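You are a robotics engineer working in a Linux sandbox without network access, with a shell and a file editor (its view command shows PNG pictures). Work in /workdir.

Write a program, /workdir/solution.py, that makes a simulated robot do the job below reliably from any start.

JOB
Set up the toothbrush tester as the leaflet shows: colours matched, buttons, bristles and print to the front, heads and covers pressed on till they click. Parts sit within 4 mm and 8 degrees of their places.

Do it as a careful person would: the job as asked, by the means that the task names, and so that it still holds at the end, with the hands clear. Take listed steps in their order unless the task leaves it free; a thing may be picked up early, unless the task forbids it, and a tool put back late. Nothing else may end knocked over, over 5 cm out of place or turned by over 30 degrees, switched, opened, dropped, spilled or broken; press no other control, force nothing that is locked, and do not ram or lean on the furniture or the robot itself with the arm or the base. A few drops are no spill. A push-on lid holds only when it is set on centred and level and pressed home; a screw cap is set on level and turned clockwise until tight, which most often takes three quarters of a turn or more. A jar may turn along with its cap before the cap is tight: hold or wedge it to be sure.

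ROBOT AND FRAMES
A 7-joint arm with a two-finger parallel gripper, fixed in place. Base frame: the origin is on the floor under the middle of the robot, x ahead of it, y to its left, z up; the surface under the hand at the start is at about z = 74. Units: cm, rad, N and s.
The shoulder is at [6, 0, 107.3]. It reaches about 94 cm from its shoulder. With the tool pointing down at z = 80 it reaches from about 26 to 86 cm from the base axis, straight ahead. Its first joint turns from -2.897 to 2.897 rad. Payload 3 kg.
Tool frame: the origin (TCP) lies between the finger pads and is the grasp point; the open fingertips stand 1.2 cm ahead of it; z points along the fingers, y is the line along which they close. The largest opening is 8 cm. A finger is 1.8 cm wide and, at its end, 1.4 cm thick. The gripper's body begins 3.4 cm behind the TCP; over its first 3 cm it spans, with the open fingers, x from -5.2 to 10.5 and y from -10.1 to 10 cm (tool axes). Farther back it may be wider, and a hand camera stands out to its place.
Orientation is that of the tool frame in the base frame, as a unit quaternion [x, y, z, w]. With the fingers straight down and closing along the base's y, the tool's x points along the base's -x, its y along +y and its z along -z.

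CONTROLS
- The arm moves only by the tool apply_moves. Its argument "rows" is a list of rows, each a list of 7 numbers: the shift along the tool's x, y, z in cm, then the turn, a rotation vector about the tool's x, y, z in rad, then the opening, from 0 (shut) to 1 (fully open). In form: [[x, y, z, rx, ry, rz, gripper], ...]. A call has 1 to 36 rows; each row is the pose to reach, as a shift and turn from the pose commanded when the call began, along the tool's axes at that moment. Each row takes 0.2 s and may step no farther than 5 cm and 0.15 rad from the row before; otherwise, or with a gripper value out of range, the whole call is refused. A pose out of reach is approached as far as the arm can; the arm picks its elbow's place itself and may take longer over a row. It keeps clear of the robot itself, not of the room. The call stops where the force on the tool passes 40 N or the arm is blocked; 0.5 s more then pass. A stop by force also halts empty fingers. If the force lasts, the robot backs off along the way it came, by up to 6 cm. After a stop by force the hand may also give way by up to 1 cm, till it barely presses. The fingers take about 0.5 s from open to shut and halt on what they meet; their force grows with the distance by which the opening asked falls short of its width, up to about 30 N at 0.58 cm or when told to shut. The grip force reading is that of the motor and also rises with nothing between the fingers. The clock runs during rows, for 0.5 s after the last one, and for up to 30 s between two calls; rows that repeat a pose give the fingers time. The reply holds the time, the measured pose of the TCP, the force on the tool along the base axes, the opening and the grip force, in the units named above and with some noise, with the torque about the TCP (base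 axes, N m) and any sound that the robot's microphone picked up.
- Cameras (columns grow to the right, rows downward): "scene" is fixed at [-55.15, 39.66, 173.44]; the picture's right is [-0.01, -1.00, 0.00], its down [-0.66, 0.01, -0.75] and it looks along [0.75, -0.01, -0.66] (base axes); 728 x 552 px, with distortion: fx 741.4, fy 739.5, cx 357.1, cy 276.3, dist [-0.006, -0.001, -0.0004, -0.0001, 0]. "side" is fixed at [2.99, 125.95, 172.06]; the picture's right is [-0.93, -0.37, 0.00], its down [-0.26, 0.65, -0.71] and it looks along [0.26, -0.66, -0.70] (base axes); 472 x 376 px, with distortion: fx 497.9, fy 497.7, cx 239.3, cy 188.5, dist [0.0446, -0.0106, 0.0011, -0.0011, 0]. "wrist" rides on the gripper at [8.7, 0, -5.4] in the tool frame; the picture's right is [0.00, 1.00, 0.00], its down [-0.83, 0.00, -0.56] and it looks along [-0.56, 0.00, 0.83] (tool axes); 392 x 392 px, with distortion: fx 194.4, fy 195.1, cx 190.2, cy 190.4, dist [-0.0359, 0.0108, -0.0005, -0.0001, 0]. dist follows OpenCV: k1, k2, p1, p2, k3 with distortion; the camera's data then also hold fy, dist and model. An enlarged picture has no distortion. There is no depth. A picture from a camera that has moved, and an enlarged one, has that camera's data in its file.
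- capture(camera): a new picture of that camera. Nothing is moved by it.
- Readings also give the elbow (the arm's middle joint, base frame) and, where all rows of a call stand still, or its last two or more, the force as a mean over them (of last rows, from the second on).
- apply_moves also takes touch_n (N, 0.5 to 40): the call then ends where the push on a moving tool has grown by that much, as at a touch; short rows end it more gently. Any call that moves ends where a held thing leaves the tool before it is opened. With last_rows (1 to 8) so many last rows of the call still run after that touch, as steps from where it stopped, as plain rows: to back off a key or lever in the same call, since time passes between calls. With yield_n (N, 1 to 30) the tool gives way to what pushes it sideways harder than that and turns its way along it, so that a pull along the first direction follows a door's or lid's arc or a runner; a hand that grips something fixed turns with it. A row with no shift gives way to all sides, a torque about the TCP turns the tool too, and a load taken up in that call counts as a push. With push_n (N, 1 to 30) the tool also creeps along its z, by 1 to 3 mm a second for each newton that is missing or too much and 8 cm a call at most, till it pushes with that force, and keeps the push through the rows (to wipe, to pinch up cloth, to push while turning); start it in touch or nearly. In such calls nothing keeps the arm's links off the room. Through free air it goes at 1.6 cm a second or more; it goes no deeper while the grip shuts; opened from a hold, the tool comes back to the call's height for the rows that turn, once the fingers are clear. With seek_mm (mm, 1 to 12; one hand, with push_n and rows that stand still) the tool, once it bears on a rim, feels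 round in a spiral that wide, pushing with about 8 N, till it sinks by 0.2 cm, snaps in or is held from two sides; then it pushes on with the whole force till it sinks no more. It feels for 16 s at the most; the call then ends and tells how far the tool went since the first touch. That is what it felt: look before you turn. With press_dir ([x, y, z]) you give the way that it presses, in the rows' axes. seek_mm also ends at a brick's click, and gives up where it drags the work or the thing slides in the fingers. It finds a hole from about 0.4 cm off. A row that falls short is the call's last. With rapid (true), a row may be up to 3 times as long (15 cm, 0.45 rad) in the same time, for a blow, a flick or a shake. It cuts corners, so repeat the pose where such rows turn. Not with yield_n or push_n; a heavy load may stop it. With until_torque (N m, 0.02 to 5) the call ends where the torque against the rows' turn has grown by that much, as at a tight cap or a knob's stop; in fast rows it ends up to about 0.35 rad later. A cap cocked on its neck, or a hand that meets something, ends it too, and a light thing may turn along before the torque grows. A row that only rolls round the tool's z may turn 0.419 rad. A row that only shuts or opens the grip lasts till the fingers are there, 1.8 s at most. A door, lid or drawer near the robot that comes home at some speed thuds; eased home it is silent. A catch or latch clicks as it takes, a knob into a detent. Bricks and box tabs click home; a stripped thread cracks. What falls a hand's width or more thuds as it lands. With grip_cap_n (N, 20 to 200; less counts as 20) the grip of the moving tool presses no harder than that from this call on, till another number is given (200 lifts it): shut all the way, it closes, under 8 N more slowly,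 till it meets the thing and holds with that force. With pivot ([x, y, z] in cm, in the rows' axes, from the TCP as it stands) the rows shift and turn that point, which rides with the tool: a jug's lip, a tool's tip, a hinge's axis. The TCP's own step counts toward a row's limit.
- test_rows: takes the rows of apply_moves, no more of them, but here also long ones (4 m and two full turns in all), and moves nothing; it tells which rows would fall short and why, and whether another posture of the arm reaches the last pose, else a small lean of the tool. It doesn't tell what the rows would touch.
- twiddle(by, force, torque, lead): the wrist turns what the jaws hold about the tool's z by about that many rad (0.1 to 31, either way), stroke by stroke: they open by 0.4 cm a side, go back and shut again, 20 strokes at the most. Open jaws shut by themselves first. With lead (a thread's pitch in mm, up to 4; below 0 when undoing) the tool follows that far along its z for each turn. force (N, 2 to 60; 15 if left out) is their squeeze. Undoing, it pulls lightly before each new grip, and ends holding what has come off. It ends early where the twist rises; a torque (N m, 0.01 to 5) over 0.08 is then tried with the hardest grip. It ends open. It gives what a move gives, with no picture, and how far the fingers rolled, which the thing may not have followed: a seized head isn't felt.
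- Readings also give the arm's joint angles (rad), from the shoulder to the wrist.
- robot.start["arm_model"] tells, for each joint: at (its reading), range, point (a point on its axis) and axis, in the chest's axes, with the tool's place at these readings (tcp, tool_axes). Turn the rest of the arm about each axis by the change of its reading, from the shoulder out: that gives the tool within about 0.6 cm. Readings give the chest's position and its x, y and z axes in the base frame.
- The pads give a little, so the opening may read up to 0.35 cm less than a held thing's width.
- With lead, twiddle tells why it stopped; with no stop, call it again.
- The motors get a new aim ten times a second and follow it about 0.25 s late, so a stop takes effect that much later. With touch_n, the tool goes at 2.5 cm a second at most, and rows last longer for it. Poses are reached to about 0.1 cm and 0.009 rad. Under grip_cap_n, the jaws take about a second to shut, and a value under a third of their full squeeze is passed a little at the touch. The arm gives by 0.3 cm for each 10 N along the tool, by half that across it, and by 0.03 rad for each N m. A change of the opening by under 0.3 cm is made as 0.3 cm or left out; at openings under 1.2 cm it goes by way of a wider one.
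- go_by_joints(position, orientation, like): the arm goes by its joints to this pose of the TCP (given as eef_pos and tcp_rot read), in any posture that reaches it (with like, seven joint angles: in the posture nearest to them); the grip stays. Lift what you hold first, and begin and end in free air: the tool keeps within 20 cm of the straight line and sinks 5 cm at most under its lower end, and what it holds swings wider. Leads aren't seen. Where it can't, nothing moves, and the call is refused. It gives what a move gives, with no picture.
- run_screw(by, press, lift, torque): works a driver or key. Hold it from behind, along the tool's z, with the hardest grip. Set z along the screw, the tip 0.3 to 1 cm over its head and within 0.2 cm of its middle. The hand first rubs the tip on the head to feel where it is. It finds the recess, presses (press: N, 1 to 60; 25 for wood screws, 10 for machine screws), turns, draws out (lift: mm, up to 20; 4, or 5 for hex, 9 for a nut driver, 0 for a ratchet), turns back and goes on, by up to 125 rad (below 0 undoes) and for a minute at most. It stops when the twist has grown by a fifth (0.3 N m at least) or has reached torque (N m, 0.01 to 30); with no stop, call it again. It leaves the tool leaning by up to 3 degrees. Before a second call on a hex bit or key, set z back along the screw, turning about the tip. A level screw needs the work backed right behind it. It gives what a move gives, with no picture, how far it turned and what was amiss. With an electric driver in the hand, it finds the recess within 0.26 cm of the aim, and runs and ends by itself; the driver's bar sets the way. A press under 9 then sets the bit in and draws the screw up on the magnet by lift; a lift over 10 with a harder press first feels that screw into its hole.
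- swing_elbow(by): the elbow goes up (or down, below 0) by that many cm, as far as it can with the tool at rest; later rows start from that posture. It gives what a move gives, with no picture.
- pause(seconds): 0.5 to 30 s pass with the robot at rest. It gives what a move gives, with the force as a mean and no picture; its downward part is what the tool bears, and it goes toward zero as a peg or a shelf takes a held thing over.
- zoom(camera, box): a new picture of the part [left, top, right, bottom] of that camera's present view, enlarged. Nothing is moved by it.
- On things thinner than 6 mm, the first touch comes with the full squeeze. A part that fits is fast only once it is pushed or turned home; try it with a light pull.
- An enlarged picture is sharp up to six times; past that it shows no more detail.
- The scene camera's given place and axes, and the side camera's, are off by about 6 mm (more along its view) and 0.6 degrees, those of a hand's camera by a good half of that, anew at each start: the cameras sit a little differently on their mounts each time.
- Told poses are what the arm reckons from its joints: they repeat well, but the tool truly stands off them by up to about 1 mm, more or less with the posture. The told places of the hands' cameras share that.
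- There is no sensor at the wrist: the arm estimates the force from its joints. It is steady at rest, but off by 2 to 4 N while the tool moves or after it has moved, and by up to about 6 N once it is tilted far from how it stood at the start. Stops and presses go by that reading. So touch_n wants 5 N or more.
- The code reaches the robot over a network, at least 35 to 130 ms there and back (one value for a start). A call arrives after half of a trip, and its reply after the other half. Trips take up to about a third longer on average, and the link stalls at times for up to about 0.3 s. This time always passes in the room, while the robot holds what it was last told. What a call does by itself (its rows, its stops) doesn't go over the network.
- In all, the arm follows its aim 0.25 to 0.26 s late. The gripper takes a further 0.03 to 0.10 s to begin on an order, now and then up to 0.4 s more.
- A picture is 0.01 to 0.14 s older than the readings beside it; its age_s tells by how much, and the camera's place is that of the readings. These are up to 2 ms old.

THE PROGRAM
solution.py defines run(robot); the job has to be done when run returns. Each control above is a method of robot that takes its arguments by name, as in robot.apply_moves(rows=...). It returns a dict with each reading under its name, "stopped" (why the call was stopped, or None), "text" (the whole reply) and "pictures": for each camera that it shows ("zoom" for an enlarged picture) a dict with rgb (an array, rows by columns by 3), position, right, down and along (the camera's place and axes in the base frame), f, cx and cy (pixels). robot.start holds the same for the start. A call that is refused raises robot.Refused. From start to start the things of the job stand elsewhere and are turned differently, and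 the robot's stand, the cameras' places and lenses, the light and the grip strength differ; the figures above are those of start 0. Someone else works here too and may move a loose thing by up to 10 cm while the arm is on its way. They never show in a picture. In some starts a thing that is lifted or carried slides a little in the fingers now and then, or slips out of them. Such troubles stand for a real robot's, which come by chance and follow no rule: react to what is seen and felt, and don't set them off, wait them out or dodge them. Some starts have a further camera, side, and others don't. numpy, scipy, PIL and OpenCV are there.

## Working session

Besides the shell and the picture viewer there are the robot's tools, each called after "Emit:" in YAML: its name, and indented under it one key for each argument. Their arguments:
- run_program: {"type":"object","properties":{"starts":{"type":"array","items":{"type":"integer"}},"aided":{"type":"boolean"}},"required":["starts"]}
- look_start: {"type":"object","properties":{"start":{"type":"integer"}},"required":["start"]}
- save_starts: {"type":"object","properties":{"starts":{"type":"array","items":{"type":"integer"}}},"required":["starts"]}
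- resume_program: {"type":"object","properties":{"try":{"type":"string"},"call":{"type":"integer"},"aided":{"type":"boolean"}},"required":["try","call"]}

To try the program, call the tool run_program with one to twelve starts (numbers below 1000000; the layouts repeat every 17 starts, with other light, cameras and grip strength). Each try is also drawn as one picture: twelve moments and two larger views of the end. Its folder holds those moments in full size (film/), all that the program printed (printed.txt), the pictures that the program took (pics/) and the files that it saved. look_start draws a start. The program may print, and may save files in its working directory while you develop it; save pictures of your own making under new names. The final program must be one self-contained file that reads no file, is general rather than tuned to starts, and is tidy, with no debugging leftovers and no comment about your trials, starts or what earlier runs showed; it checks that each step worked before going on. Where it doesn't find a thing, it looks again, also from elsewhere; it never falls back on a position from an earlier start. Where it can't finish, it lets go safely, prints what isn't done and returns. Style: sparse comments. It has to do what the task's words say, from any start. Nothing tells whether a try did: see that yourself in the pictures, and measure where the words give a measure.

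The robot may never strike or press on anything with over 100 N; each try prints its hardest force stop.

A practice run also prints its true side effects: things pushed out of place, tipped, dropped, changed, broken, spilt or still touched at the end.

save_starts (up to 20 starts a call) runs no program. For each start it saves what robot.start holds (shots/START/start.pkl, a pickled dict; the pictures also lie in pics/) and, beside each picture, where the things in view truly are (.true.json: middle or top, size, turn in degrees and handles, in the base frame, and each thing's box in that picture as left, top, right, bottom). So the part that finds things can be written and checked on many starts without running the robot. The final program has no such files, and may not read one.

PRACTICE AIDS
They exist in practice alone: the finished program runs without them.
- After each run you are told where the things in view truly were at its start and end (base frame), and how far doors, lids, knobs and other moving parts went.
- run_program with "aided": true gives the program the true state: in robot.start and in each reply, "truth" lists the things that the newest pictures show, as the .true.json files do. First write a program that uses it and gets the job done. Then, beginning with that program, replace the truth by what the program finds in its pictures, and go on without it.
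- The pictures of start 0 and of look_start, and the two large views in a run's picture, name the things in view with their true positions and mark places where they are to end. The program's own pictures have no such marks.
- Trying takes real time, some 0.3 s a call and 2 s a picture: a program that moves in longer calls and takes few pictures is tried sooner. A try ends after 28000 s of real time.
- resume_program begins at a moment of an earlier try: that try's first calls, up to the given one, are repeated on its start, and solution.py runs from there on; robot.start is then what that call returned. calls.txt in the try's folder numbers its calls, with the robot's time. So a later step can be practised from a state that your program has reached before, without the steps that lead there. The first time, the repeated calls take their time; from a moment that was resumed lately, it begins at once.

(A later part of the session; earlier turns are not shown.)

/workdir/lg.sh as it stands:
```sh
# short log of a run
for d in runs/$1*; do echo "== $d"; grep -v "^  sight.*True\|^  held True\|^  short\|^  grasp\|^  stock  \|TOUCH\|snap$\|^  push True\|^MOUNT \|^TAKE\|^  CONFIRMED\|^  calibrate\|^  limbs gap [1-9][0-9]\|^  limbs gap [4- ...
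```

```bash
cd /workdir && cat src/8_job.py
```

```text
# ---------------------------------------------------------------- the job

ENTRY = {"cradle": 0.7, "handle": 1.0, "head": 1.8, "cover": 1.8, "card": 1.8}     # how deep a part goes on
CLICKING = ("head", "cover")
PLAY = {    # how far a thing that takes a part may be from where it was last seen
    "plinth": (0.3, 0.3, 0.05, 0, 0, 0.01), "cradle": (0.1, 0.1, 0.02, 0, 0, 0.02),
    "handle": (0.2, 0.2, 0.02, 0.015, 0.015, 0.03), "head": (0.3, 0.3, 0.02, 0.01, 0.01, 0.08),
}
TRIES = 14


class Job:
    def __init__(self, robot):
        self.arm = Arm(robot)
        self.eye = Eye(self.arm)
        self.table = Table()
        self.planner = Planner(self.arm, self.table)
        self.plinth = self.table.plinth
        self.first_bearing = self.arm.bearing(self.arm.at)
        self.held = self.grip = None        # the part in the hand, and its pose in the tool frame
        self.attempts = 0                   # to mount it with this grip

    # ------------------------------------------------------------ moving

    def go(self, goal):
        """Takes the tool to a pose by a clear path; tells whether there was one."""
        arm = self.arm
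        stations = self.planner.path(goal, max(arm.opening, arm.width), self.held and (self.held, self.grip))
        if stations is None:
            return False
        arrived = (arm.through(stations) and arm.raise_elbow()
                   and (np.allclose(stations[-1], goal) or arm.through([goal])))
        self.check_grip()
        if not arrived:
            raise Trouble("the arm was stopped on its way")
        return True

    def reach(self, goal, what):
        if not (self.go(goal) or self.go(shifted(self.arm.aim, 8 * Z)) and self.go(goal)):
            raise Trouble(f"there is no way to {what}")

    def withdraw(self):
        """Rises clear of everything and takes a plain posture, from wherever the arm has got to."""
        arm = self.arm
        bearing = arm.bearing(arm.at)
        height = TABLE + (50 if self.held else 40)
        plain = pose((55 * np.cos(bearing), 55 * np.sin(bearing), height), down(bearing + np.pi))
        arm.through([shifted(arm.at, 3 * Z)])
        self.check_grip()
        if not self.attempt(self.reach, plain, "withdraw"):
            arm.through([shifted(arm.at, max(0, height - arm.at[2, 3]) * Z)])
            arm.by_joints(plain, arm.solve(plain))
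            self.check_grip()
        if not self.held:
            arm.width = 8

    def check_grip(self):
        part = self.held
        if part:
            part.T = self.arm.at @ self.grip
            if self.arm.opening < 0.1:
                self.held, part.T, part.lost, part.fallen, part.refuted = None, None, part.T, True, ()
                raise Trouble(f"the {part.name} slipped out")

    def held_grasp(self):
        return Grasp(inverse(self.grip), self.arm.opening)

    def let_go(self):
        arm = self.arm
        arm.follow([shifted(arm.aim, (arm.at[2, 3] - arm.aim[2, 3]) * Z)])
        arm.jaws(arm.opening + (2.6 if self.held and self.held.kind == "head" else 1.7), 4)
        self.held = None
        arm.shift(HOVER * Z, 0.8)

    def view_from(self, target, yaw, elevation, distance):
        station = self.eye.station(target, yaw, elevation, distance)
        surfaces, load = self.planner.surfaces(self.held), self.held and (self.held, self.grip)
        return self.planner.clearance(station, 8, surfaces, load) > 2 and self.go(station)

    def views_of(self, thing, margin, count):
        """Close pictures of a thing from several sides."""
        middle, distance, views = thing.middle(), 16 + 0.6 * thing.size, []
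        for aside, elevation in ((0.7, 1.05), (-0.7, 1.05), (0, 1.45), (1.7, 1.15), (-1.7, 1.15), (0, 0.8), (3.1, 1.3)):
            yaw = np.arctan2(middle[1], middle[0]) + np.pi + aside
            if len(views) < count and any(self.view_from(middle, yaw, elevation, distance + d) for d in (0, 8, 18, 30)):
                views.append(self.eye.shoot(thing.points(), margin))
        if len(views) < 2:
            raise Trouble(f"the camera does not get at the {thing.name}")
        return views

    # ------------------------------------------------------------ looking round

    def find_plinth(self):
        for swing in (0.3, 1.0, -0.4, 1.7, -1.1, 2.4):
            bearing = np.clip(self.first_bearing - swing * np.copysign(1, self.first_bearing), -2.2, 2.2)
            middle = np.array([55 * np.cos(bearing), 55 * np.sin(bearing), TABLE])
            if self.view_from(middle, bearing + np.pi, 1.35, 46):
                if self.table.seek([self.eye.wide()], self.plinth, middle, 45):
                    return
        raise Trouble("the plinth was not found")

    def overview(self, wider=False):
        """Wide pictures of the table round the plinth."""
        T, front = self.plinth.T, yaw_of(self.plinth.T) + FRONT
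        spots = [((-36, 0, 0), 1.33, 44), ((-14, 0, 0), 1.33, 42), ((0, 29, 13), 0.75, 52), ((10, 0, 0), 1.33, 42),
                 ((30, 0, 0), 1.33, 44)]
        if wider:
            spots = [((u, v, 0), 1.2, 45) for u, v in ((48, -5), (25, 18), (0, 12), (-25, 18), (-50, 5), (0, -12))]
        views = []
        for target, elevation, distance in spots:
            if any(self.view_from(apply(T, target), front, elevation, distance + more) for more in (0, 7)):
                views.append(self.eye.wide(self.held.pieces() if self.held else ()))
        if not views:
            raise Trouble("the camera does not get over the table")
        return views

    def calibrate(self, wide):
        top, front = apply(self.plinth.T, 3 * Z), yaw_of(self.plinth.T) + FRONT
        views = []
        for aside, elevation, distance in ((0, 1.5, 27), (-1.5, 1.35, 30), (1.4, 1.35, 30), (0.8, 1.0, 29),
                                           (-0.7, 1.1, 36), (0, 0.85, 28)):
            if self.view_from(top, front + aside, elevation, distance):
                views.append(self.eye.shoot(self.plinth.points(), 1.0))
        if len(views) < 4 or self.eye.calibrate(views + wide, self.plinth) > 0.6:
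            raise Trouble("the camera could not be calibrated")
        if not any(self.table.read_labels(view) for view in views[::-1]):
            raise Trouble("the labels could not be read")

    def prepare(self):
        self.arm.through([shifted(self.arm.at, max(0, TABLE + 40 - self.arm.at[2, 3]) * Z)])
        self.find_plinth()
        views = self.overview()
        if not self.table.seek(views, self.plinth, self.plinth.T[:3, 3], 20):
            raise Trouble("the plinth was lost from sight")
        self.table.seek(views, self.table.leaflet, self.plinth.T[:3, 3], 60)
        self.calibrate(views)
        self.take_stock(views)

    def take_stock(self, views):
        if self.table.take_stock(views, self.held):
            for part in self.table.take_stock(views + self.overview(wider=True), self.held):
                part.fallen, part.refuted = not part.fallen, ()

    def survey(self):
        """Looks anew where everything is, and whether what was mounted is still in its place."""
        self.withdraw()
        views, before = self.overview(), self.plinth.T
        self.table.follow(views, self.plinth, before[:3, 3], 14)
        for part in self.table.parts:
            if part.done or part.clicked:
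                part.T = self.plinth.T @ inverse(before) @ part.T
        for part in reversed(self.table.parts[:-1]):
            bears = any(other.base is part and other.done for other in self.table.parts)
            if part.done and not bears and missing(views, part):
                self.attempt(self.confirm, part)
        self.take_stock(views)

    # ------------------------------------------------------------ looking closely

    def sight(self, thing, slack, reach, starts=None, frame=None):
        """Measures a thing's pose anew in an enlarged picture; tells whether it was where it should be."""
        view = self.eye.shoot(thing.points(), reach)
        found = best_fit([view], thing, starts or [thing.T], slack, reach, self.table.known(), frame)
        if found.share > 0.5:
            thing.T = found.T
        return found.share > 0.5

    def sight_below(self, part, examined):
        """Measures the part under the open hand. The card is seen edge-on, so only its place across shows."""
        if part.kind == "card":
            return self.sight(part, (0.02, 0.3, 0.02, 0, 0, 0.03), 0.6, frame=part.T @ pose(7 * Z))
        if examined:
            return self.sight(part, (0.3, 0.3, 0, 0, 0, 0.03), 0.6)
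        return self.sight(part, FLAT, 0.6, likenesses(part, part.T))

    def sight_held(self):
        """Measures how the part sits between the fingers; tells whether that is sure."""
        self.check_grip()
        part, tool = self.held, self.arm.at
        card = part.kind == "card"
        for far in (False, True, False):
            view = self.eye.shoot(part.points(), 4 if far else 0.8, held=True)
            found = fit_held(view, part, tool, self.grip, self.arm.opening, self.table.known(), far)
            if found.share > 0.55:
                part.T, self.grip = found.T, inverse(tool) @ found.T
            if found.share > 0.8 and not far or card:
                break
        return found.share > (0.9 if card else 0.55)

    def examine(self, part):
        """Measures the whole pose of a part from several sides."""
        views = self.views_of(part, 3, 3 if part.fallen or part.kind != "card" else 2)
        found = fit(views, part, part.T, (1, 1, 0.2, 0.02, 0.02, 0.1), 1.0, self.table.known())
        if part.kind == "card" and found.share > 0.7:
            part.T = found.T
        elif not self.table.settle(views, part):
            part.refuted += (part.middle(),)
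            raise Trouble(f"the {part.name} is not where it seemed to be")
        if part.kind == "card":
            self.table.tell_front(views, part)

    # ------------------------------------------------------------ taking parts

    def goal(self, part):
        yaw = yaw_of(part.base.T if part.kind == "cover" else self.plinth.T)
        return standing(*apply(part.base.T, part.seat), yaw)

    def goals(self, part):
        count = SYMMETRY.get(part.kind, 1)
        return [(self.goal(part) @ standing(0, 0, 0, 2 * np.pi * k / count), 0.0) for k in range(count)]

    def serving(self, card):
        """The grasps with which the card can be mounted."""
        return [grasp for grasp in GRASPS["card"] if self.planner.link(card, [grasp], self.goals(card))]

    def second_grasp(self, card, grasp, T):
        """A grasp that serves for mounting the card, and to which the hand can turn as the card stands at T."""
        surfaces = self.planner.surfaces(card)

        def turns_to(other, _):
            return all(self.arm.solve(tool) is not None and self.planner.clearance(tool, 1, surfaces) > 1
                       for tool in self.arm.line(T @ grasp.T, T @ other.T))

        return self.planner.link(card, list(filter(grasp.akin, self.serving(card))), [(T, 0)], turns_to)

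    def route(self, part, options, direct=True):
        """Chooses a grasp and where to bring the part with it: to its place, or else to a stopover."""
        planner, goals, verdicts = self.planner, self.goals(part), {}

        def in_sight(grasp, _):
            return part.kind not in CLICKING or lean_of(grasp.T) < 0.6

        def helps(grasp, T):
            if part.kind == "card":
                return self.second_grasp(part, grasp, T)
            if not direct or T[2, 2] < 0.8 and norm(T[2, :3] - part.T[2, :3]) > 0.1:
                return True
            if id(T) not in verdicts:
                moved = replace(part, T=T)
                steep = [other for other in grasps_for(moved) if lean_of(other.T) < 1.45]
                serving = planner.takes(moved, part, among=steep)
                upright = [(other, cost) for other, cost in stopovers if other[2, 2] > 0.8 > T[2, 2]]
                verdicts[id(T)] = planner.link(part, serving, goals, in_sight) or planner.link(part, serving, upright)
            return verdicts[id(T)]

        choice = direct and part.faced and planner.link(part, options, goals, in_sight)
        if choice:
            return choice
        stopovers = planner.stopovers(part)
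        return planner.link(part, options, stopovers, helps)

    def approach(self, part, direct):
        """Brings the open hand over the part and gives the grasp."""
        examined = part.fallen or part.kind == "card"
        if examined:
            self.examine(part)
        for _ in range(5):
            choice = self.route(part, self.planner.takes(part), direct)
            if choice:
                grasp, believed, shunned = choice[0], part.T, part.shunned
                self.arm.width, part.shunned = min(grasp.width + grasp.play, 8), (*shunned, grasp.T)
                if not self.go(backed(grasp.tool(part.T), HOVER)):
                    continue
                if level(self.arm.at):
                    return grasp
                if self.sight_below(part, examined):
                    change, part.shunned = inverse(believed) @ part.T, shunned
                    if norm(change[:3, 3]) < 0.6 and norm(rotvec(change)) < 0.2:
                        return grasp
                    continue
            elif examined and direct:
                self.free(part)
            self.examine(part)
            examined = True
        raise Trouble(f"the hand does not get at the {part.name}")

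    def free(self, part):
        """Makes room round a part that the hand does not get at."""
        if part.kind == "card" and abs(part.T[2, 1]) > 0.7:
            self.shift_card(part)
            raise Trouble("the card had to be slid, and wants a new look")
        choice = part.kind != "card" and self.planner.way_out(part)
        if choice:
            return self.drag(part, *choice)
        grasp, others = self.planner.obstacles(part)
        if not others:
            raise Trouble(f"the {part.name} is hemmed in")
        for other in others:
            self.take(other, direct=False)
            self.put_aside(lambda _, T: not self.planner.hinders(other, T, part, grasp))

    def drag(self, part, tool, way):
        """Draws a part into the open with the shut fingertips on its top."""
        arm = self.arm
        arm.jaws(0)
        self.reach(shifted(tool, HOVER * Z), f"the {part.name}")
        part.shunned += (inverse(part.T) @ tool,)
        if not arm.trim(shifted(tool, 0.6 * Z), 0.5, touch_n=9):
            raise Trouble(f"the fingers did not get down to the {part.name}")
        arm.trim(shifted(tool, -0.1 * Z), 0.15)
        arm.press(arm.line(arm.aim, shifted(arm.aim, way), 0.3), push_n=8)
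        arm.shift(HOVER * Z, 0.5)
        part.T, part.fallen = shifted(part.T, 0.7 * way), True

    def shift_card(self, card):
        """Moves a lying card on: off what it rests on, or else to the table's edge."""
        if self.table.edge is None:
            raise Trouble("the table's edge was not found")
        if card.middle()[2] < TABLE + 0.6:
            self.slide(card)
        elif choice := self.planner.way_out(card):
            self.drag(card, *choice)
        else:
            raise Trouble("the card is hemmed in")
        card.lost = card.T

    def slide(self, card):
        """Slides a card that lies flat towards the table's edge, with the open fingertips on its face."""
        arm = self.arm
        serving = self.serving(card)
        options = [grasp for grasp in GRASPS["card"] if any(map(grasp.akin, serving))]
        tools = self.planner.stroke(card, self.planner.way_to_edge(card, options))
        if len(tools) < 2:
            raise Trouble("there is no way to slide the card to the table's edge")
        arm.jaws(8)
        self.reach(shifted(tools[0], HOVER * Z), "the card")
        arm.trim(shifted(tools[0], -0.3 * Z), 0.3, touch_n=7)
        for T in tools[1:]:
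            arm.press(arm.line(arm.aim, shifted(T, (arm.aim[2, 3] - T[2, 3]) * Z), 0.7), push_n=8)
        arm.shift(HOVER * Z, 0.5)
        card.T = tools[-1] @ inverse(tools[0]) @ card.T

    def take(self, part, direct=True):
        arm = self.arm
        if part.T is None:
            raise Trouble(f"the {part.name} was not found")
        grasp = self.approach(part, direct)
        tool = grasp.tool(part.T)
        arm.trim(backed(tool, HOVER - 0.5))
        there = arm.trim(tool, 0.5, touch_n=9)
        if there:
            arm.jaws(0, 5)
        if not there or arm.opening < 0.1 or abs(arm.opening - grasp.width) > 0.55:
            part.shunned += (grasp.T,)
            arm.jaws(grasp.width + grasp.play)
            arm.through([backed(arm.aim, HOVER)], 1.0)
            raise Trouble(f"the fingers did not get round the {part.name}")
        part.refuted, self.attempts = (), 0
        self.lift(part, grasp)

    def lift(self, part, grasp):
        """Takes up the part that the fingers have shut on; they have centred it between them."""
        off = inverse(grasp.tool(part.T)) @ self.arm.at
        self.held, self.grip = part, inverse(grasp.T @ pose(off[:3, 3] * (1, 0, 1), turn(rotvec(off) * Y)))
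        if grasp.skew:
            self.draw_in(part, grasp)
        self.arm.shift((2.5 if part.kind in SYMMETRY else HOVER) * Z, 0.8)

    def draw_in(self, card, grasp):
        """Slides the card with its holder into reach and sets it upright, as it binds in the slot if it leans."""
        holder = self.table.holders["card"]
        way = -np.sign(card.T[:3, 1] @ card.T[:3, 3]) * card.T[:3, 1]
        for distance in 21 * abs(grasp.skew) + np.array([1.7, 1.5]):
            self.arm.trim(shifted(card.T @ inverse(self.grip), distance * way), 0.15)
        if holder.T is not None:
            holder.T = shifted(holder.T, distance * way)

    def deliver(self, part):
        """Mounts the held part, or takes it anew where the grip does not serve for that."""
        sure = self.sight_held() or self.attempts == 1
        choice = self.route(part, [self.held_grasp()], sure and self.attempts < 3)
        self.attempts += 1
        if choice is None:
            raise Trouble(f"there is no way to bring the {part.name} to its place")
        target = choice[1]
        if norm(target[:3, 3] - self.goal(part)[:3, 3]) > 0.01:
            self.set_down(part, target)
            if part.kind == "card":
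                self.regrip(part, target)
            else:
                self.let_go()
        elif part.kind == "card":
            self.mount_card(part)
        else:
            self.mount(part, inverse(self.goal(part)) @ target)

    def set_down(self, part, T):
        """Lowers the held part onto the table."""
        arm = self.arm
        self.reach(shifted(T, HOVER * Z) @ inverse(self.grip), f"set the {part.name} down")
        self.sight_held()
        arm.trim(shifted(T, 2 * Z) @ inverse(self.grip), 0.5, touch_n=9)
        arm.trim(shifted(T, -1.0 * Z) @ inverse(self.grip), 0.15, touch_n=7)
        self.check_grip()
        part.fallen = True

    def regrip(self, card, T):
        """Turns the loosened fingers on the standing card to a grasp that serves for mounting."""
        arm = self.arm
        grasp, _ = self.second_grasp(card, self.held_grasp(), T)
        arm.jaws(0.9, 6)
        arm.trim(T @ grasp.T, 0.5)
        arm.jaws(0, 5)
        card.T, self.attempts = T, 1
        self.lift(card, grasp)

    def put_aside(self, check=None):
        """Stands the held part on a free spot."""
        part = self.held
        choice = self.planner.link(part, [self.held_grasp()], self.planner.stopovers(part), check)
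        if choice is None:
            raise Trouble(f"there is no room to set the {part.name} down")
        self.set_down(part, choice[1])
        self.let_go()

    def lower(self):
        """Sets the held part down on whatever is under it."""
        self.arm.shift((TABLE - self.held.points()[:, 2].min()) * Z, 0.4, touch_n=7)
        self.let_go()

    # ------------------------------------------------------------ mounting parts

    def aim(self, part):
        self.sight_held()
        base = part.base
        slack = np.add(PLAY[base.kind], (0, 0, 0.2 * lean_of(self.arm.at) ** 2, 0, 0, 0))
        if not self.sight(base, slack, 0.5):
            if base is not self.plinth:
                self.confirm(base)
            raise Trouble(f"the {base.name} was not seen where it was")

    def short_of(self, part):
        return (self.arm.at @ self.grip)[2, 3] - self.goal(part)[2, 3]

    def feel(self):
        """Lets the tool feel round for the opening under the part."""
        self.arm.press([self.arm.aim] * 3, push_n=10, seek_mm=4)
        self.check_grip()

    def push(self, limit, home):
        """Pushes down in small steps, up to a force; tells whether the part went home."""
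        for _ in range(14):
            if home() or self.arm.force[2] > limit:
                break
            self.arm.shift(-0.2 * Z, 0.07)
        return home()

    def clicked(self):
        return any("snap" in sound or "click" in sound for sound in self.arm.sounds)

    def mount(self, part, twist):
        arm, entry, clicks = self.arm, ENTRY[part.kind], part.kind in CLICKING

        def tool(rise):
            return shifted(self.goal(part) @ twist, rise * Z) @ inverse(self.grip)

        def entered():
            return self.short_of(part) < (1.1 if clicks else 0.3)

        # A light part would bounce far from a height, so it stays low for as long as it can.
        if self.short_of(part) < -6:
            for station in self.planner.low_road(tool(entry + 2.2), arm.opening, (part, self.grip)):
                self.go(station)
            self.sight_held()
            self.reach(tool(entry + 2.2), f"bring the {part.name}")
        else:
            self.reach(tool(HOVER), f"bring the {part.name}")
            self.aim(part)
        for attempt in range(4):
            arm.trim(tool(entry + 1.2))
            self.aim(part)
            arm.trim(tool(entry + 0.35), 0.4)
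            arm.sounds.clear()
            if arm.trim(tool(-0.4), 0.12, touch_n=11) or not entered():
                self.sight_held()
            if not entered() and (attempt or not clicks):
                self.feel()
            if entered():
                break
            arm.shift((entry + 1.2 - self.short_of(part)) * Z, 0.3)
        else:
            self.attempts += 1
            raise Trouble(f"the {part.name} did not go on")
        if clicks:
            self.push(33, lambda: self.clicked() or self.short_of(part) < -0.4)
            part.clicked = self.clicked()
        else:
            self.push(14, lambda: self.short_of(part) < 0.2)
        self.let_go()
        self.confirm(part)

    def press_top(self, part):
        """Presses a head or cover home with the shut fingertips."""
        arm = self.arm
        top = apply(part.T, part.shape.vertices[:, 2].max() * Z)
        arm.jaws(0)
        self.reach(pose(top + 4.2 * Z, down(yaw_of(self.plinth.T) + FRONT)), f"press on the {part.name}")
        arm.sounds.clear()
        arm.shift(-4.5 * Z, 0.15, touch_n=8)
        self.push(45, self.clicked)
        part.clicked, firm = self.clicked(), arm.force[2] > 40
        arm.shift(HOVER * Z, 0.8)
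        arm.jaws(4)
        self.confirm(part, firm)

    def straighten(self, head):
        """Turns a head on its handle, a little too far and back, which leaves the handle midway in its play."""
        arm, hold, spin = self.arm, GRASPS["head"][0], self.askew(head)
        arm.width = hold.width + hold.play
        self.reach(shifted(head.T @ hold.T, HOVER * Z), f"the {head.name}")
        if arm.trim(head.T @ hold.T, 0.5, touch_n=9):
            arm.jaws(0, 5)
            for back in (spin + np.copysign(0.08, spin), spin):
                arm.trim(head.T @ standing(0, 0, 0, -back) @ hold.T)
        self.let_go()
        self.confirm(head)

    def mount_card(self, card):
        """Dips the corner under the hand into the slot, draws it to the slot's end and swings the rest in."""
        arm, depth, lean, inset = self.arm, ENTRY["card"], 0.13, 1.2
        side = np.sign(inverse(self.grip)[0, 3])

        def tool(lean, inset, dip):
            mouth = pose(((10 - inset) * side, 0, depth), turn(lean * side * Y))
            return self.goal(card) @ mouth @ pose((-10 * side, 0, -dip)) @ inverse(self.grip)

        def dipped():
            return apply(self.goal(card), depth * Z)[2] - apply(arm.at @ self.grip, 10 * side * X)[2]

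        self.reach(tool(lean, inset, -HOVER), "bring the card")
        self.aim(card)
        for _ in range(3):
            arm.trim(tool(lean, inset, -1.5), 0.4, touch_n=9)
            self.aim(card)
            arm.trim(tool(lean, inset, 0.9), 0.1, touch_n=6)
            if dipped() < 0.6:
                self.feel()
            if dipped() > 0.6:
                break
        else:
            arm.shift(HOVER * Z, 0.4)
            self.attempts += 2
            raise Trouble("the card did not find the slot")
        across = self.goal(card)[:3, 1]
        beside = (arm.at[:3, 3] - tool(lean, inset, 0.9)[:3, 3]) @ across * across
        for T in [tool(lean, inset, 0.9)] + [tool(share * lean, -0.25, 0.9) for share in (1, 0.6, 0.3, 0)]:
            arm.trim(shifted(T, beside), 0.15)
        arm.trim(shifted(tool(0, -0.1, depth + 0.3), beside), 0.12, touch_n=7)
        self.check_grip()
        self.let_go()
        self.confirm(card)

    def seated(self, part):
        goal = self.goal(part)
        middle = part.shape.vertices[:, 2].max() / 2 * Z
        return norm(apply(part.T, middle) - apply(goal, middle)) < 0.38 and norm(rotvec(inverse(goal) @ part.T)) < 0.13

    def askew(self, part):
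        """How far a head's bristles are turned from the front; a few degrees count as nothing."""
        spin = wrap(yaw_of(part.T) - yaw_of(self.goal(part)))
        return spin if part.kind == "head" and abs(spin) > 0.1 else 0

    def confirm(self, part, pressed=False):
        """Checks in pictures that the part sits in its place."""
        part.T, part.done, part.fallen = self.goal(part), False, True
        spins = np.arange(24) * np.pi / 12 if part.kind == "head" else (0,)
        starts = [part.T @ standing(0, 0, 0, spin) for spin in spins]
        seen = part.kind != "card" and self.sight(part, (0.3, 0.3, 0.1, 0.01, 0.01, 0.05), 0.4, starts)
        if not (seen and self.seated(part)):
            part.T = self.goal(part)
            starts = [T @ pose(rise * Z, turn(lean * X))
                      for T in starts for rise in (0, 0.7) for lean in (0, -0.04, 0.04)]
            views = self.views_of(part, 1, 3)
            found = best_fit(views, part, starts, (0.5, 0.5, 0.3, 0.05, 0.05, 0.1), 0.7, self.table.known())
            if found.share < 0.5:
                part.clicked = False
                raise Trouble(f"the {part.name} is not in its place")
            part.T = found.T
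            if part.kind == "card" and part.lost is not None:
                self.table.tell_front(views, part)
        part.clicked = part.clicked or pressed and self.seated(part)
        part.done = part.clicked and not self.askew(part) if part.kind in CLICKING else self.seated(part)
        part.fallen = not part.done

    def perched(self, part):
        """Whether a head or cover is on its base, so that it only wants pressing or turning."""
        return (part.kind in CLICKING and part.T is not None and not self.held
                and norm(part.T[:3, 3] - self.goal(part)[:3, 3]) < 1.2 and part.T[2, 2] > 0.97)

    # ------------------------------------------------------------ the whole

    def attempt(self, step, *arguments):
        """Runs a step; tells whether it got through."""
        try:
            step(*arguments)
        except (Trouble, self.arm.robot.Refused, ValueError, cv2.error) as trouble:
            print(trouble)
            return False
        return True

    def due(self):
        """The next part in the leaflet's order that can still be mounted."""
        return next((part for part in self.table.parts
                     if not part.done and part.tries < TRIES and (part.base is self.plinth or part.base.done)), None)

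    def advance(self, part):
        part.tries += 1
        if self.held and self.held is not part:
            self.put_aside()
        if self.perched(part):
            return self.straighten(part) if self.askew(part) else self.press_top(part)
        if not self.held:
            self.take(part)
        self.deliver(part)

    def work(self):
        if any(self.attempt(self.prepare) for _ in range(3)):
            while part := self.due():
                if not (self.attempt(self.advance, part) and self.due()):
                    self.attempt(self.survey)
        for last_resort in (self.put_aside, self.put_aside, self.put_aside, self.lower):
            if self.held and not self.attempt(last_resort):
                self.attempt(self.survey)
        left = [part.name for part in self.table.parts if not part.done]
        if left:
            self.attempt(self.withdraw)
        print("not done: " + ", ".join(left) if left else "the tester is set up")


def run(robot):
    Job(robot).work()
```

```bash
cd /workdir && grep -n "TAKE card" runs/039_start401/out.txt | head -3; sed -n '/TAKE.*card/,$p' runs/039_start401/out.txt | cut -c1-230 | head -50; echo; echo ---- 404; sh lg.sh 039_start404 200 50
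```

```text
161:TAKE card call 350 t 584.4
179:TAKE card call 406 t 685.5
184:TAKE card call 430 t 725.2
TAKE card call 350 t 584.4
  examined err [ 0.02 -0.03 -0.03] yaw 0.0 tilt 0.1/0 up [0. 0. 1.] uv [26.3  9.6  7.3] share 0.98 v102
  sight card True err [-0.01 -0.06 -0.03] yaw 0.1 tilt 0.1/0 share 0.99 v103
  grasp [ 8.93  0.   13.  ] yaw 0 lean 0.97 opening 0.19 share 0.99 v103
  held False op 0.19 slip [ 0.  0. -0.] [0.18 0.01 0.2 ] err [-0.01  0.06  2.01] yaw 0.1 tilt 0.1/0 share 0.77 v104
SET_DOWN card call 367 t 616.0
  held False op 0.19 slip [-0.01 -0.   -0.02] [0.24 0.01 0.16] err [-0.02  0.03  2.03] yaw -0.0 tilt 0.2/0 share 0.71 v105
   [373] {'touch_n': 7} uv [ 47.6 -14.3  15. ] F [0.3, -1.1, 1.0] op 0.19 in row 3: TOUCH 
REGRIP card call 373 t 625.6
  held False op 0.29 slip [-0.02  0.01 -0.03] [ 0.04 -0.01  0.13] err [-0.    0.07  0.03] yaw 0.2 tilt 0.3/0 share 0.89 v106
MOUNT_CARD card call 378 t 633.7
   [379] {} uv [ 44.9 -13.   40.5] F [0.0, -2.0, 1.0] op 0.0 in row 10: the held thing left the tool thud
the card slipped out
SURVEY call 379
   !! back card [60.0, 6.0, 86.8] -60.0 -> [56.2, -6.8, 0.7] -60.0 tilt 92 uv [ 54.6 -26.6 -73.3]
   [380] {} uv [ 44.9 -13.   43.5] F [0.5, -0.4, -0.5] op 0.0  thud, thud
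  stock card None share 1.00 v110
  stock card None share 1.00 v114
TAKE card call 406 t 685.5
the card was not found
SURVEY call 406
  stock card None share 1.00 v118
  stock card None share 1.00 v122
TAKE card call 430 t 725.2
the card was not found
SURVEY call 430
  stock card None share 1.00 v126
  stock card None share 1.00 v130
TAKE card call 454 t 762.7
the card was not found
SURVEY call 454
  stock card None share 1.00 v134
  stock card None share 1.00 v138
TAKE card call 478 t 803.2
the card was not found
SURVEY call 478
  stock card None share 1.00 v142
  stock card None share 1.00 v146
TAKE card call 502 t 840.5
the card was not found
SURVEY call 502
  stock card None share 1.00 v150
  stock card None share 1.00 v154
TAKE card call 526 t 881.1
the card was not found
SURVEY call 526
  stock card None share 1.00 v158
  stock card None share 1.00 v162
TAKE card call 551 t 919.4
the card was not found

---- 404
== runs/039_start404
   [49] {} uv [-7.9 11.8  4.7] F [-1.9, -0.7, -0.3] op 0.0 in row 5: the held thing left the tool 
the cradle slipped out
SURVEY call 49
   [309] {} uv [  0.5 -10.5   6.6] F [-2.6, -0.1, 0.4] op 0.0 in row 8: the held thing left the tool 
the teal cover slipped out
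SURVEY call 309
  examined err [0.02 0.02 0.05] yaw -0.2 tilt 89.8/90 up [0. 1. 0.] uv [ 6.7 -9.2  0.9] share 0.89 v94
SET_DOWN teal cover call 343 t 590.2
  examined err [0.03 0.07 0.05] yaw 0.5 tilt 90.2/90 up [ 0.  1. -0.] uv [-24.  -12.    0.9] share 0.90 v100
SET_DOWN teal cover call 368 t 637.1
   [373] {'touch_n': 9} uv [-23.7 -11.7   3.9] F [-1.8, 0.1, 0.9] op 0.0 in row 10: the held thing left the tool 
the teal cover slipped out
SURVEY call 374
  examined err [-0.05  0.1   0.06] yaw 0.6 tilt 90.2/90 up [ 0.03  1.   -0.  ] uv [-22.8 -11.3   0.9] share 0.91 v111
SET_DOWN teal cover call 415 t 731.3
  examined err [0.06 0.07 0.06] yaw 0.4 tilt 90.4/90 up [-0.01  1.   -0.01] uv [-27.   -8.9   0.9] share 0.93 v117
SET_DOWN teal cover call 443 t 789.1
   !! pink head cover [64.2, 2.7, 75.0] -16.0 -> [60.1, 6.7, 75.1] -14.0 tilt 0 uv [ 27.8 -19.3   1. ]
   !! pink head cover [60.1, 6.7, 75.1] -14.0 -> [59.3, 7.3, 75.0] -15.0 tilt 0 uv [ 26.8 -19.5   0.9]
  sight pink cover False err [ 5.02 -4.57  0.05] yaw -0.8 tilt 0.0/0 share 0.00 v132
the pink cover is not where it seemed to be
SURVEY call 504
   !! poster holder [81.9, 27.2, 75.3] -73.0 -> [79.8, 26.6, 75.3] -75.0 tilt 0 uv [27.7  8.7  1.2]
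SURVEY call 637
END calls 655 t 1159.6 done 13
```

```bash
cd /workdir && cat src/7_plan.py
```

```text
# ---------------------------------------------------------------- planning

HOVER = 6.0
LOW = 4.7                       # a load is carried at least this high over the table
NOTHING = np.zeros((1, 3))      # stands for no surface at all
SYMMETRY = {"cradle": 2, "cover": 4}


@dataclass(eq=False)
class Grasp:
    T: np.ndarray       # the tool's pose in the thing's frame
    width: float
    cost: float = 0.0
    play: float = 1.8   # how much wider the fingers stand as they come down
    skew: float = 0.0   # how far the hand must lean across the thing to reach it

    def tool(self, T):
        return T @ self.T @ pose(R=turn(self.skew * X))

    def akin(self, other):
        """Whether both hold the same corner of the card, with each finger on the same face."""
        return self.T[0, 3] * other.T[0, 3] > 0 and self.T[:3, 1] @ other.T[:3, 1] > 0


def level(tool):
    return lean_of(tool) > 1.5


def backed(tool, distance):
    """Where the hand comes from: from above, or from behind if it is level."""
    return shifted(tool, distance * (-tool[:3, 2] if level(tool) else Z))


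def grasps(points, yaws, tilts, width, cost=0.0):
    return [Grasp(pose(point, down(yaw, tilt)), width, cost + 0.05 * k)
            for k, point in enumerate(points) for yaw in yaws for tilt in tilts]


FRONT, BACK = -np.pi / 2, np.pi / 2
TILTS = (0, -0.25, 0.25, -0.5, 0.5)
ASIDE = (0, -0.5, 0.5, -1, 1, -1.57, 1.57, -2.3, 2.3, 3.14)
GRASPS = {
    "cradle": [grasp for yaw, width in ((FRONT, 4.0), (BACK, 4.0), (0, 4.8), (np.pi, 4.8)) for grasp in
               grasps([(0, 0, 2.2), (0, 0, 2.55)], [yaw], TILTS + (-0.8, 0.8), width, 0.01 * width)
               + grasps([turn(yaw * Z) @ (-1.4, 0, 2.3)], [yaw], (0.55, 0.65, 0.8), width)],
    "handle": [grasp for a in ASIDE for grasp in grasps([(0, 0, 12)], [FRONT + a], TILTS, 2.35, 0.3 * abs(a))],
    "head": [grasp for a in ASIDE for grasp in grasps([(0, 0, 4.9)], [FRONT + a], TILTS, 0.9, 0.3 * abs(a))],
    "cover": grasps([(0, 0, 1.6), (0, 0, 1.9)], (FRONT, BACK, 0, np.pi), TILTS, 1.9),
    "card": [grasp for side in (-1, 1) for way, cost in ((1, 0), (-1, 2.5)) for grasp in
             grasps([(9.0 * side, 0, 13.0)], [0 if side * way > 0 else np.pi],
                    -way * np.array([0, 0.3, 0.6, 0.97, 1.08, 1.2]), 0.3, cost)],
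}
# Where a lying part is taken: heights along its axis, and how far above that axis.
LYING = {"cradle": ((2.45, 1.7, 1.1), (0, 0.7, 1.4)), "handle": ((11.3, 9.5), (0.1, 0.45, 0.8)),
         "head": ((6.3,), (0.7, 1.08)), "cover": ((1.5, 1.0), (0.45, 0.8))}


def grasps_for(part):
    """The ways to take a part as it rests."""
    R = part.T[:3, :3]
    if R[2, 2] > 0.8 or part.kind == "card":
        return GRASPS[part.kind]
    heights, lifts = LYING[part.kind]
    size = np.ptp(part.shape.vertices, axis=0)
    if part.kind in ROUND:
        across = [(unit(np.cross(R[:, 2], Z)), 2.45 if part.kind == "handle" else 1.2, heights)]
        if part.kind == "head":
            across.append((unit(R[:, 2] * (1, 1, 0)), size[2], (size[2] / 2,)))
    else:
        across = [(R[:, k], size[k], heights if k < 2 else (size[k] / 2,)) for k in range(3) if abs(R[2, k]) < 0.35]
    found, centre = [], -0.3 * Y * (part.kind == "head")
    for axis, width, heights in across:
        for y in (axis, -axis):
            z = -unit(Z - y * y[2])
            axes = np.c_[np.cross(y, z), y, z]
            for (k, height), lift, tilt in product(enumerate(heights), lifts, np.arange(-0.45, 0.8, 0.15)):
                tool = pose(apply(part.T, centre + height * Z) - lift * z, axes @ turn(tilt * Y))
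                found.append(Grasp(inverse(part.T) @ tool, width, 0.05 * k + 0.3 * lift))
    return found


def hand_boxes(opening):
    """Lowest and highest (x, |y|, z) of boxes round the hand, in the tool frame. The first three are a finger."""
    h = opening / 2
    return np.array([[(-0.95, h, -1.1), (0.95, h + 1.45, 1.22)],
                     [(-1.1, h + 0.4, -2.0), (1.1, h + 2.2, -0.6)],
                     [(-1.3, h + 0.4, -3.4), (1.3, h + 2.9, -2.0)],
                     [(-3.3, -3.3, -11), (3.3, 10.3, -3.4)],
                     [(-5.3, -2.3, -9), (10.6, 2.3, -3.4)],
                     [(-5.5, -5.5, -30), (5.5, 5.5, -11)]])


def box_gap(points, low, high):
    """The least distance from the points to a box; it is negative if one lies inside."""
    out = np.array([np.maximum(a - column, column - b) for column, a, b in zip(points.T, low, high)])
    deepest = out.max(0).min(initial=np.inf)
    return deepest if deepest < 0 else np.sqrt((np.maximum(out, 0) ** 2).sum(0).min(initial=np.inf))


class Planner:
    """Finds grasps and paths that the arm reaches and that keep clear of the things on the table."""

    def __init__(self, arm, table):
        self.arm, self.table = arm, table

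    def surfaces(self, *but):
        return np.vstack([NOTHING] + [apply(thing.T, thing.shape.skin) for thing in self.table.known(*but)])

    def clearance(self, T, opening, surfaces, load=None, thinner=0.3):
        """The least gap from the hand, or from a load (thing, its pose in the tool frame), to these surfaces
        and the table. The fingers, whose shape is known best, count as somewhat thinner."""
        local = apply(inverse(T), surfaces[norm(surfaces - T[:3, 3]) < 34])
        folded = np.c_[local[:, 0], abs(local[:, 1]), local[:, 2]]
        gaps = []
        for i, (low, high) in enumerate(hand_boxes(opening)):
            corners = apply(T, box(*zip(low * (1, 0, 1) - high * Y, high)))
            gaps.append(min(box_gap(folded, low, high), self.table.gap(corners)) + thinner * (i < 3))
        if load:
            thing, grip = load
            corners = thing.shape.vertices
            gaps += [box_gap(apply(inverse(grip), local), corners.min(0), corners.max(0)),
                     thing.points(T @ grip)[:, 2].min() - TABLE]
        return min(gaps)

    def elbow_room(self, T, surfaces, drift=0.0):
        """The least gap from the wrist and forearm to these surfaces. It counts as small where the elbow
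        or the wrist is stretched, and as negative beyond the arm's reach."""
        joints = self.arm.solve(T)
        if joints is None:
            return -1.0
        centres, radii = self.arm.limbs(joints)
        gaps = np.minimum(self.table.gap(centres[:, None]), cdist(centres, surfaces).min(1)) - radii - drift
        # A nearly straight wrist flips over unless the fingers stay in the arm's plane.
        _, shoulder, _, elbow, twist, bend, _ = joints
        wrist = max(0.8 + (11 - 4 * abs(twist)) * bend, 1.6 * (abs(bend * np.sin(twist)) < 0.035))
        return min(*gaps, 10 + 9 * shoulder, 8 * elbow - 2.9, wrist, 20 - 10 * abs(twist))

    def reachable(self, T, surfaces, drift=0.0):
        return self.elbow_room(T, surfaces, drift) > 1.5

    def risk(self, part, T, grasp, surfaces):
        """What it costs that the arm comes near other things as it comes down on the part, were that at T."""
        tool, opening = grasp.tool(T), grasp.width + grasp.play
        own = apply(inverse(grasp.T), part.shape.skin)
        if min(box_gap(np.c_[own[:, 0], abs(own[:, 1]), own[:, 2]], *b) for b in hand_boxes(opening)[3:]) < 0.3:
            return np.inf
        hand = np.inf
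        for distance in (0, 1.5, 3.5, HOVER):
            hand = min(hand, self.clearance(backed(tool, distance), opening, surfaces))
            if hand <= 0.42:
                return np.inf
        stations = [tool, backed(tool, HOVER)] + [shifted(tool, 30 * Z)] * int(level(tool))
        arm = min(self.elbow_room(station, surfaces) for station in stations)
        return 0.3 * max(0.7 - hand, 0) + 0.3 * max(4.5 - arm, 0) if arm > 1.5 else np.inf

    def takes(self, part, *ignored, among=None):
        """The grasps with which the hand gets at the part where it is."""
        surfaces, found = self.surfaces(part, *ignored), []
        for grasp in grasps_for(part) if among is None else among:
            options = [grasp, replace(grasp, play=0.9, cost=grasp.cost + 0.7)]
            if part.kind == "card" and part.T[2, 2] > 0.99:
                options += [replace(grasp, skew=skew, cost=grasp.cost + 5) for skew in (-0.06, 0.06, -0.13, 0.13)]
            for option in options:
                risk = self.risk(part, part.T, option, surfaces)
                if risk < np.inf:
                    found.append(replace(option, cost=option.cost + risk))
                    break
        return [grasp for grasp in found if not grasp.skew] or found

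    def link(self, part, options, targets, check=None):
        """The best of the grasps that serves at one of the targets, given as (pose, cost), with that pose."""
        if not options or not targets:
            return None
        surfaces, holds = self.surfaces(part), np.array([grasp.T for grasp in options])
        tools = np.array([T for T, _ in targets])[:, None] @ holds
        costs = (lean_of(tools) ** 2 + lean_of(part.T @ holds) ** 2 + [0.3 * part.mishaps(hold) for hold in holds]
                 + 0.04 * abs(wrap(twist_of(tools) - self.arm.bearing(tools) - np.pi))
                 + np.add.outer([cost for _, cost in targets], [grasp.cost for grasp in options]))
        lowest = (tools[..., 2, :3] @ box((-5.3, 10.6), (0,), (-3.4,)).T).min(-1) + tools[..., 2, 3]
        costs[(lean_of(tools) > 1.45) | (lowest < TABLE + 0.4)] = np.inf
        least, best = np.inf, None
        for i, k in zip(*np.unravel_index(np.argsort(costs, axis=None, kind="stable"), costs.shape)):
            if costs[i, k] >= least:
                break
            grasp, target = options[k], targets[i][0]
            total = costs[i, k] + self.risk(part, target, Grasp(grasp.T, grasp.width), surfaces)
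            if total < least and (check is None or check(grasp, target)):
                least, best = total, (grasp, target)
        return best

    def room(self, part, T, surfaces):
        """The gap round the part, were it at T."""
        corners = part.shape.vertices
        return box_gap(apply(inverse(T), surfaces), corners.min(0), corners.max(0))

    def free_spots(self, part, surfaces):
        """A few roomy and a few handy spots on the table, with their costs. Handy ones are near the part and
        well away from the table's edge."""
        spots = apply(self.table.plinth.T, box(np.arange(-39, 40, 3), np.arange(-18, 16, 3), (0,)))
        around = lathe((0, 4))[::4]
        spots = spots[self.table.bare((spots[:, None] + around).reshape(-1, 3)).reshape(len(spots), -1).all(1)]
        room = np.minimum(cdist(spots[:, :2], surfaces[:, :2]).min(1), 13)
        strain = np.interp(norm(spots[:, :2]), (36, 46, 58, 80), (1.5, 0, 0, 1.2))
        costs = ((0.04 + 0.008 * part.size) * (13 - room) + strain + 0.02 * norm((spots - part.middle())[:, :2])
                 + np.interp(self.table.inset(spots), (0, 12, 15, 40), (2.4, 0, 0, 1.2)))
        chosen = []
        for ranking, count, apart in ((4 * strain - room, 5, 8), (costs, 10, 4)):
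            for k in np.argsort(ranking):
                if room[k] > 4 and len(chosen) < count and all(norm(spots[k] - spots[i]) > apart for i in chosen):
                    chosen.append(k)
        return [(spots[k], costs[k]) for k in chosen]

    def stopovers(self, part):
        """Poses on free spots of the table, with their costs, from which the part is easier to take."""
        surfaces = self.surfaces(part)
        tips = [(0.4, 1)] if part.kind in SYMMETRY else []
        if tips and part.T[2, 2] < -0.5:
            tips += [(1.57, 2), (2.2 if part.kind == "cover" else 1.95, 2.5)]
        rests = [(np.eye(3), 0.0)] + [(turn(tip * axis), cost) for tip, cost in tips for axis in (X, -X, Y, -Y)]
        if part.T[2, 2] < 0.8 and part.kind != "card":
            rests.append((part.T[:3, :3], 5))
        found = []
        for spot, toll in self.free_spots(part, surfaces):
            for R, cost in rests:
                for yaw in np.arange(12) * np.pi / 6:
                    T = part.resting(turn(yaw * Z) @ R)
                    T = shifted(T, (spot - part.middle(T)) * (1, 1, 0))
                    if self.room(part, T, surfaces) > 2 and self.table.bears(part, T):
                        found.append((T, cost + toll + (0 if part.faced else angle(T[:3, 1], spot * (1, 1, 0)))))
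        return found

    def obstacles(self, part):
        """A grasp that only loose parts are in the way of, and those parts."""
        loose = [other for other in self.table.known(part) if other.kind in ROUND and not other.done]
        choices = [(grasp, [other for other in loose if self.hinders(other, other.T, part, grasp)])
                   for grasp in self.takes(part, *loose)]
        return min(choices, key=lambda choice: len(choice[1]) + choice[0].cost, default=(None, []))

    def hinders(self, other, T, part, grasp):
        alone = self.risk(part, part.T, grasp, NOTHING)
        return self.risk(part, part.T, grasp, apply(T, other.shape.skin)) > alone + 0.4

    def ways_apart(self, part):
        """The tops of a small part, and shifts for it: the shortest after which the hand gets at it, then those
        that give it the most room."""
        surfaces, skin, middle = self.surfaces(part), apply(part.T, part.shape.skin), part.middle()
        ends = np.array_split(skin[np.argsort(-skin @ part.T[:3, 2])], 1 + (part.kind in ROUND and part.T[2, 2] < 0.8))
        tops = [end[end[:, 2] > end[:, 2].max() - 0.1].mean(0) for end in ends]
        others = surfaces[surfaces[:, 2] > skin[:, 2].min() + 0.2]

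        def rooms(way, shares):
            return [self.room(part, shifted(part.T, t * way), others) for t in shares]

        def frees(way):
            start, *later = rooms(way, np.linspace(0, 1, 9))
            return (min(later) > min(start, 0.6) - 0.2 and self.table.inset(middle + way) > 5
                    and all(self.takes(replace(part, T=shifted(part.T, t * way)), part) for t in (0.75, 1)))

        def ways(*lengths):
            return [way for length in lengths for way in lathe((0, length))[::2]
                    if self.table.bears(part, shifted(part.T, way))]

        def toll(way):
            return 2 * max(norm((middle + way)[:2]) - 80, 0) - sum(rooms(way, (0.2, 0.5, 1)))

        return tops, list(islice(filter(frees, ways(3, 5, 8, 12)), 4)) + sorted(ways(4.5), key=toll)[:3]

    def ways_off(self, card):
        """The middle of a card that rests on other things, and the shifts that best bring it down on the table."""
        top, surfaces, heights = card.middle() + 0.15 * Z, self.surfaces(card), card.points()[:, 2]
        surfaces, axes = surfaces[surfaces[:, 2] < heights.max()], turn(yaw_of(card.T) * Z)

        def under(way):
            return (abs((surfaces - top - way) @ axes[:, :2]) < (10.6, 7.6)).all(1)

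        def toll(way):
            swept = np.any([under(t * way) for t in np.linspace(0, 1, 6)], 0) & ~under(0)
            inset = self.table.inset(top + way)
            return (swept @ np.where(surfaces[:, 2] > heights.min(), 1, 0.05) + under(way).sum() + norm(way)
                    + inset + 30 * max(8 - inset, norm((top + way)[:2]) - 80, 0))

        ways = lathe(*[(TABLE + 0.5 - top[2], distance) for distance in range(4, 23, 3)])[::2]
        return [top], sorted(ways, key=toll)[:5]

    def way_out(self, part):
        """Where to set the shut fingertips on a part that is hemmed in, and the shift that draws it clear."""
        surfaces = self.surfaces(part)
        tops, ways = self.ways_off(part) if part.kind == "card" else self.ways_apart(part)
        hands = [down(self.arm.bearing(part.T) + np.pi + aside, tilt)
                 for tilt in (0, -0.15, 0.15, -0.4, 0.4, -0.65, 0.65)
                 for aside in sorted(np.arange(-11, 13) * np.pi / 12, key=abs)]
        hands.sort(key=lambda R: part.mishaps(inverse(part.T) @ pose(R=R)))
        for margin, way, top, R in product((0.9, 0.3), ways, tops, hands):
            edges = box((-0.9, 0.9), (0,), (1.2,)) @ R.T
            edges = edges[edges[:, 2] < edges[:, 2].min() + 0.3]
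            for lead in (0, 0.4, 0.8)[:1 + len(edges)]:
                tool = pose(top + lead * unit(way) - edges.mean(0), R)
                stations = [shifted(tool, d) for d in (0 * Z, way, way * (0.5, 0.5, 0), 1.5 * Z, HOVER * Z)]
                if (all(self.clearance(T, 0, surfaces, thinner=margin) > margin + 0.25 for T in stations)
                        and all(self.reachable(T, surfaces) for T in stations)):
                    return tool, way * (1, 1, 0)
        return None

    def way_to_edge(self, card, options):
        """Poses by which a flat card slides to where the hand can take it by a corner that juts over the edge."""
        edge, surfaces = self.table.edge, self.surfaces(card)
        face = pose(R=turn(np.sign(card.T[2, 1]) * np.pi / 2 * X)) @ pose(-7 * Z)
        us, vs, yaws = np.arange(-62, 63, 2), np.arange(2, 62, 2), np.arange(24) * np.pi / 12
        spots, low = box(us, vs, (0,)), apply(inverse(edge), surfaces[surfaces[:, 2] < TABLE + 0.5])
        gaps = np.array([cdist(*(p @ turn(yaw * Z)[:, :2] / (10, 7) for p in (spots, low)), "chebyshev").min(1) - 1
                         for yaw in yaws])
        places = apply(edge, spots)
        open_ground = (self.table.bare(places) | (norm(places - card.middle()) < 15)) & (spots[:, 1] > 3)
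        toll = np.where(open_ground & (norm(places[:, :2]) < 83), 1 + 100 * np.maximum(0.2 - gaps, 0), np.inf)
        toll = toll.reshape(len(yaws), len(us), len(vs))
        toll[:, [0, -1]] = toll[:, :, [0, -1]] = np.inf

        def laid(k, i, j, inset=0.0):
            return edge @ standing(us[i], vs[j] + inset, 0.15, yaws[k]) @ face

        here, steps = inverse(edge) @ card.T @ inverse(face), box(*[(-1, 0, 1)] * 3).astype(int)
        start = round(yaw_of(here) / yaws[1]) % len(yaws), abs(us - here[0, 3]).argmin(), abs(vs - here[1, 3]).argmin()
        cost = np.full(toll.shape, np.inf)
        cost[start] = 0
        for _ in range(100):
            reached = ndimage.grey_erosion(cost, structure=-0.3 * norm(steps).reshape(3, 3, 3), mode="wrap")
            cost = np.minimum(cost, reached + toll)
        for k, i in zip(*np.unravel_index(np.argsort(cost[:, :, 1], axis=None), cost.shape[:2])):
            if not cost[k, i, 1] < 400:
                return []
            moved = laid(k, i, 1, inset=0.7)
            jutting = [grasp for grasp in options if self.table.gap(grasp.tool(moved)[None, :3, 3]) > 1.5]
            if any(self.risk(card, moved, grasp, surfaces) < 0.3 for grasp in jutting):
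                cells = [np.array([k, i, 1])]
                while tuple(cells[-1]) != start:
                    around = (cells[-1] + steps) % cost.shape
                    cells.append(around[np.argmin(cost[tuple(around.T)] + 0.3 * norm(steps))])
                return [laid(*cell) for cell in cells[-2::-1] or cells]

    def stroke(self, card, way):
        """Poses of the open fingertips on the card's middle that take it along as much of the way as they can."""
        surfaces, best = self.surfaces(card), []

        def clear(T):
            return self.clearance(shifted(T, 0.3 * Z), 8, surfaces) > 0.7 and self.reachable(T, surfaces)

        for yaw in np.arange(24) * np.pi / 12:
            tools = [pose(card.middle(T) + 1.35 * Z, down(yaw_of(T) + yaw)) for T in [card.T, *way]]
            best = max(best, list(takewhile(clear, tools)), key=len)
        return best

    def low_road(self, goal, opening, load):
        """Stations that lead low along a line before the plinth, and then up beside the goal."""
        arm, plinth, surfaces = self.arm, self.table.plinth.T, self.surfaces(load[0])
        for distance in range(8, 15):
            for tilt in (0, 0.12, 0.25):
                top = pose(goal[:3, 3] - distance * plinth[:3, 1], down(yaw_of(plinth) + FRONT, tilt))
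                foot = shifted(top, (TABLE + LOW - load[0].points(top @ load[1])[:, 2].min()) * Z)
                corner = shifted(foot, (arm.aim - foot)[:3, 3] @ plinth[:3, 0] * plinth[:3, 0])
                poses = [corner] + arm.line(corner, foot, 2.0) + arm.line(foot, top, 2.0)
                if (all(self.clearance(T, opening, surfaces, load) > 2.05 for T in poses)
                        and all(self.reachable(T, surfaces, drift=4) for T in poses[::-3])):
                    return corner, foot, top
        return ()

    def path(self, goal, opening, load=None):
        """Two stations, over the start and over the goal, drawn in where the arm's reach is short."""
        arm, start = self.arm, self.arm.aim
        surfaces = self.surfaces(*(load or ())[:1])
        if not self.reachable(goal, surfaces):
            return None
        ends = start, goal
        needs = [min(1.5, self.clearance(T, opening, surfaces, load) - 0.15) for T in ends]
        near = norm(goal[:2, 3] - start[:2, 3]) < 3 and norm(rotvec(inverse(start) @ goal)) < 0.3

        def clear(poses, need):
            return all(self.clearance(T, opening, surfaces, load) >= need for T in poses)

        @cache
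        def station(end, height, pull):
            T = ends[end]
            over = shifted(T, (height - T[2, 3]) * Z - pull * turn(arm.bearing(T) * Z) @ X)
            leg = arm.line(T, over, 1.5)
            if np.allclose(over, T) or all(self.reachable(T, surfaces) for T in leg[::-5]) and clear(leg, needs[end]):
                return over
            return None

        heights = np.r_[start[2, 3], goal[2, 3], np.arange(TABLE + 8, TABLE + 60, 2.5)]
        options = product(heights, (0, 6, 14, 24), (0, 6, 14, 24))
        for height, *pulls in sorted(options, key=lambda o: abs(o[0] - start[2, 3]) + abs(o[0] - goal[2, 3])
                                     - 0.1 * o[0] + 1.5 * (o[1] + o[2])):
            first, second = (station(end, height, pull) for end, pull in enumerate(pulls))
            if first is None or second is None:
                continue
            across = arm.line(first, second, 2.0)
            if near and clear(across, min(needs)):
                return first, second
            if load and min(load[0].points(T @ load[1])[:, 2].min() for T in across) < TABLE + LOW - 0.2:
                continue
            if clear(across, 2.0) and all(self.reachable(T, surfaces, drift=4) for T in across[::-3]):
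                return first, second
        return None
```

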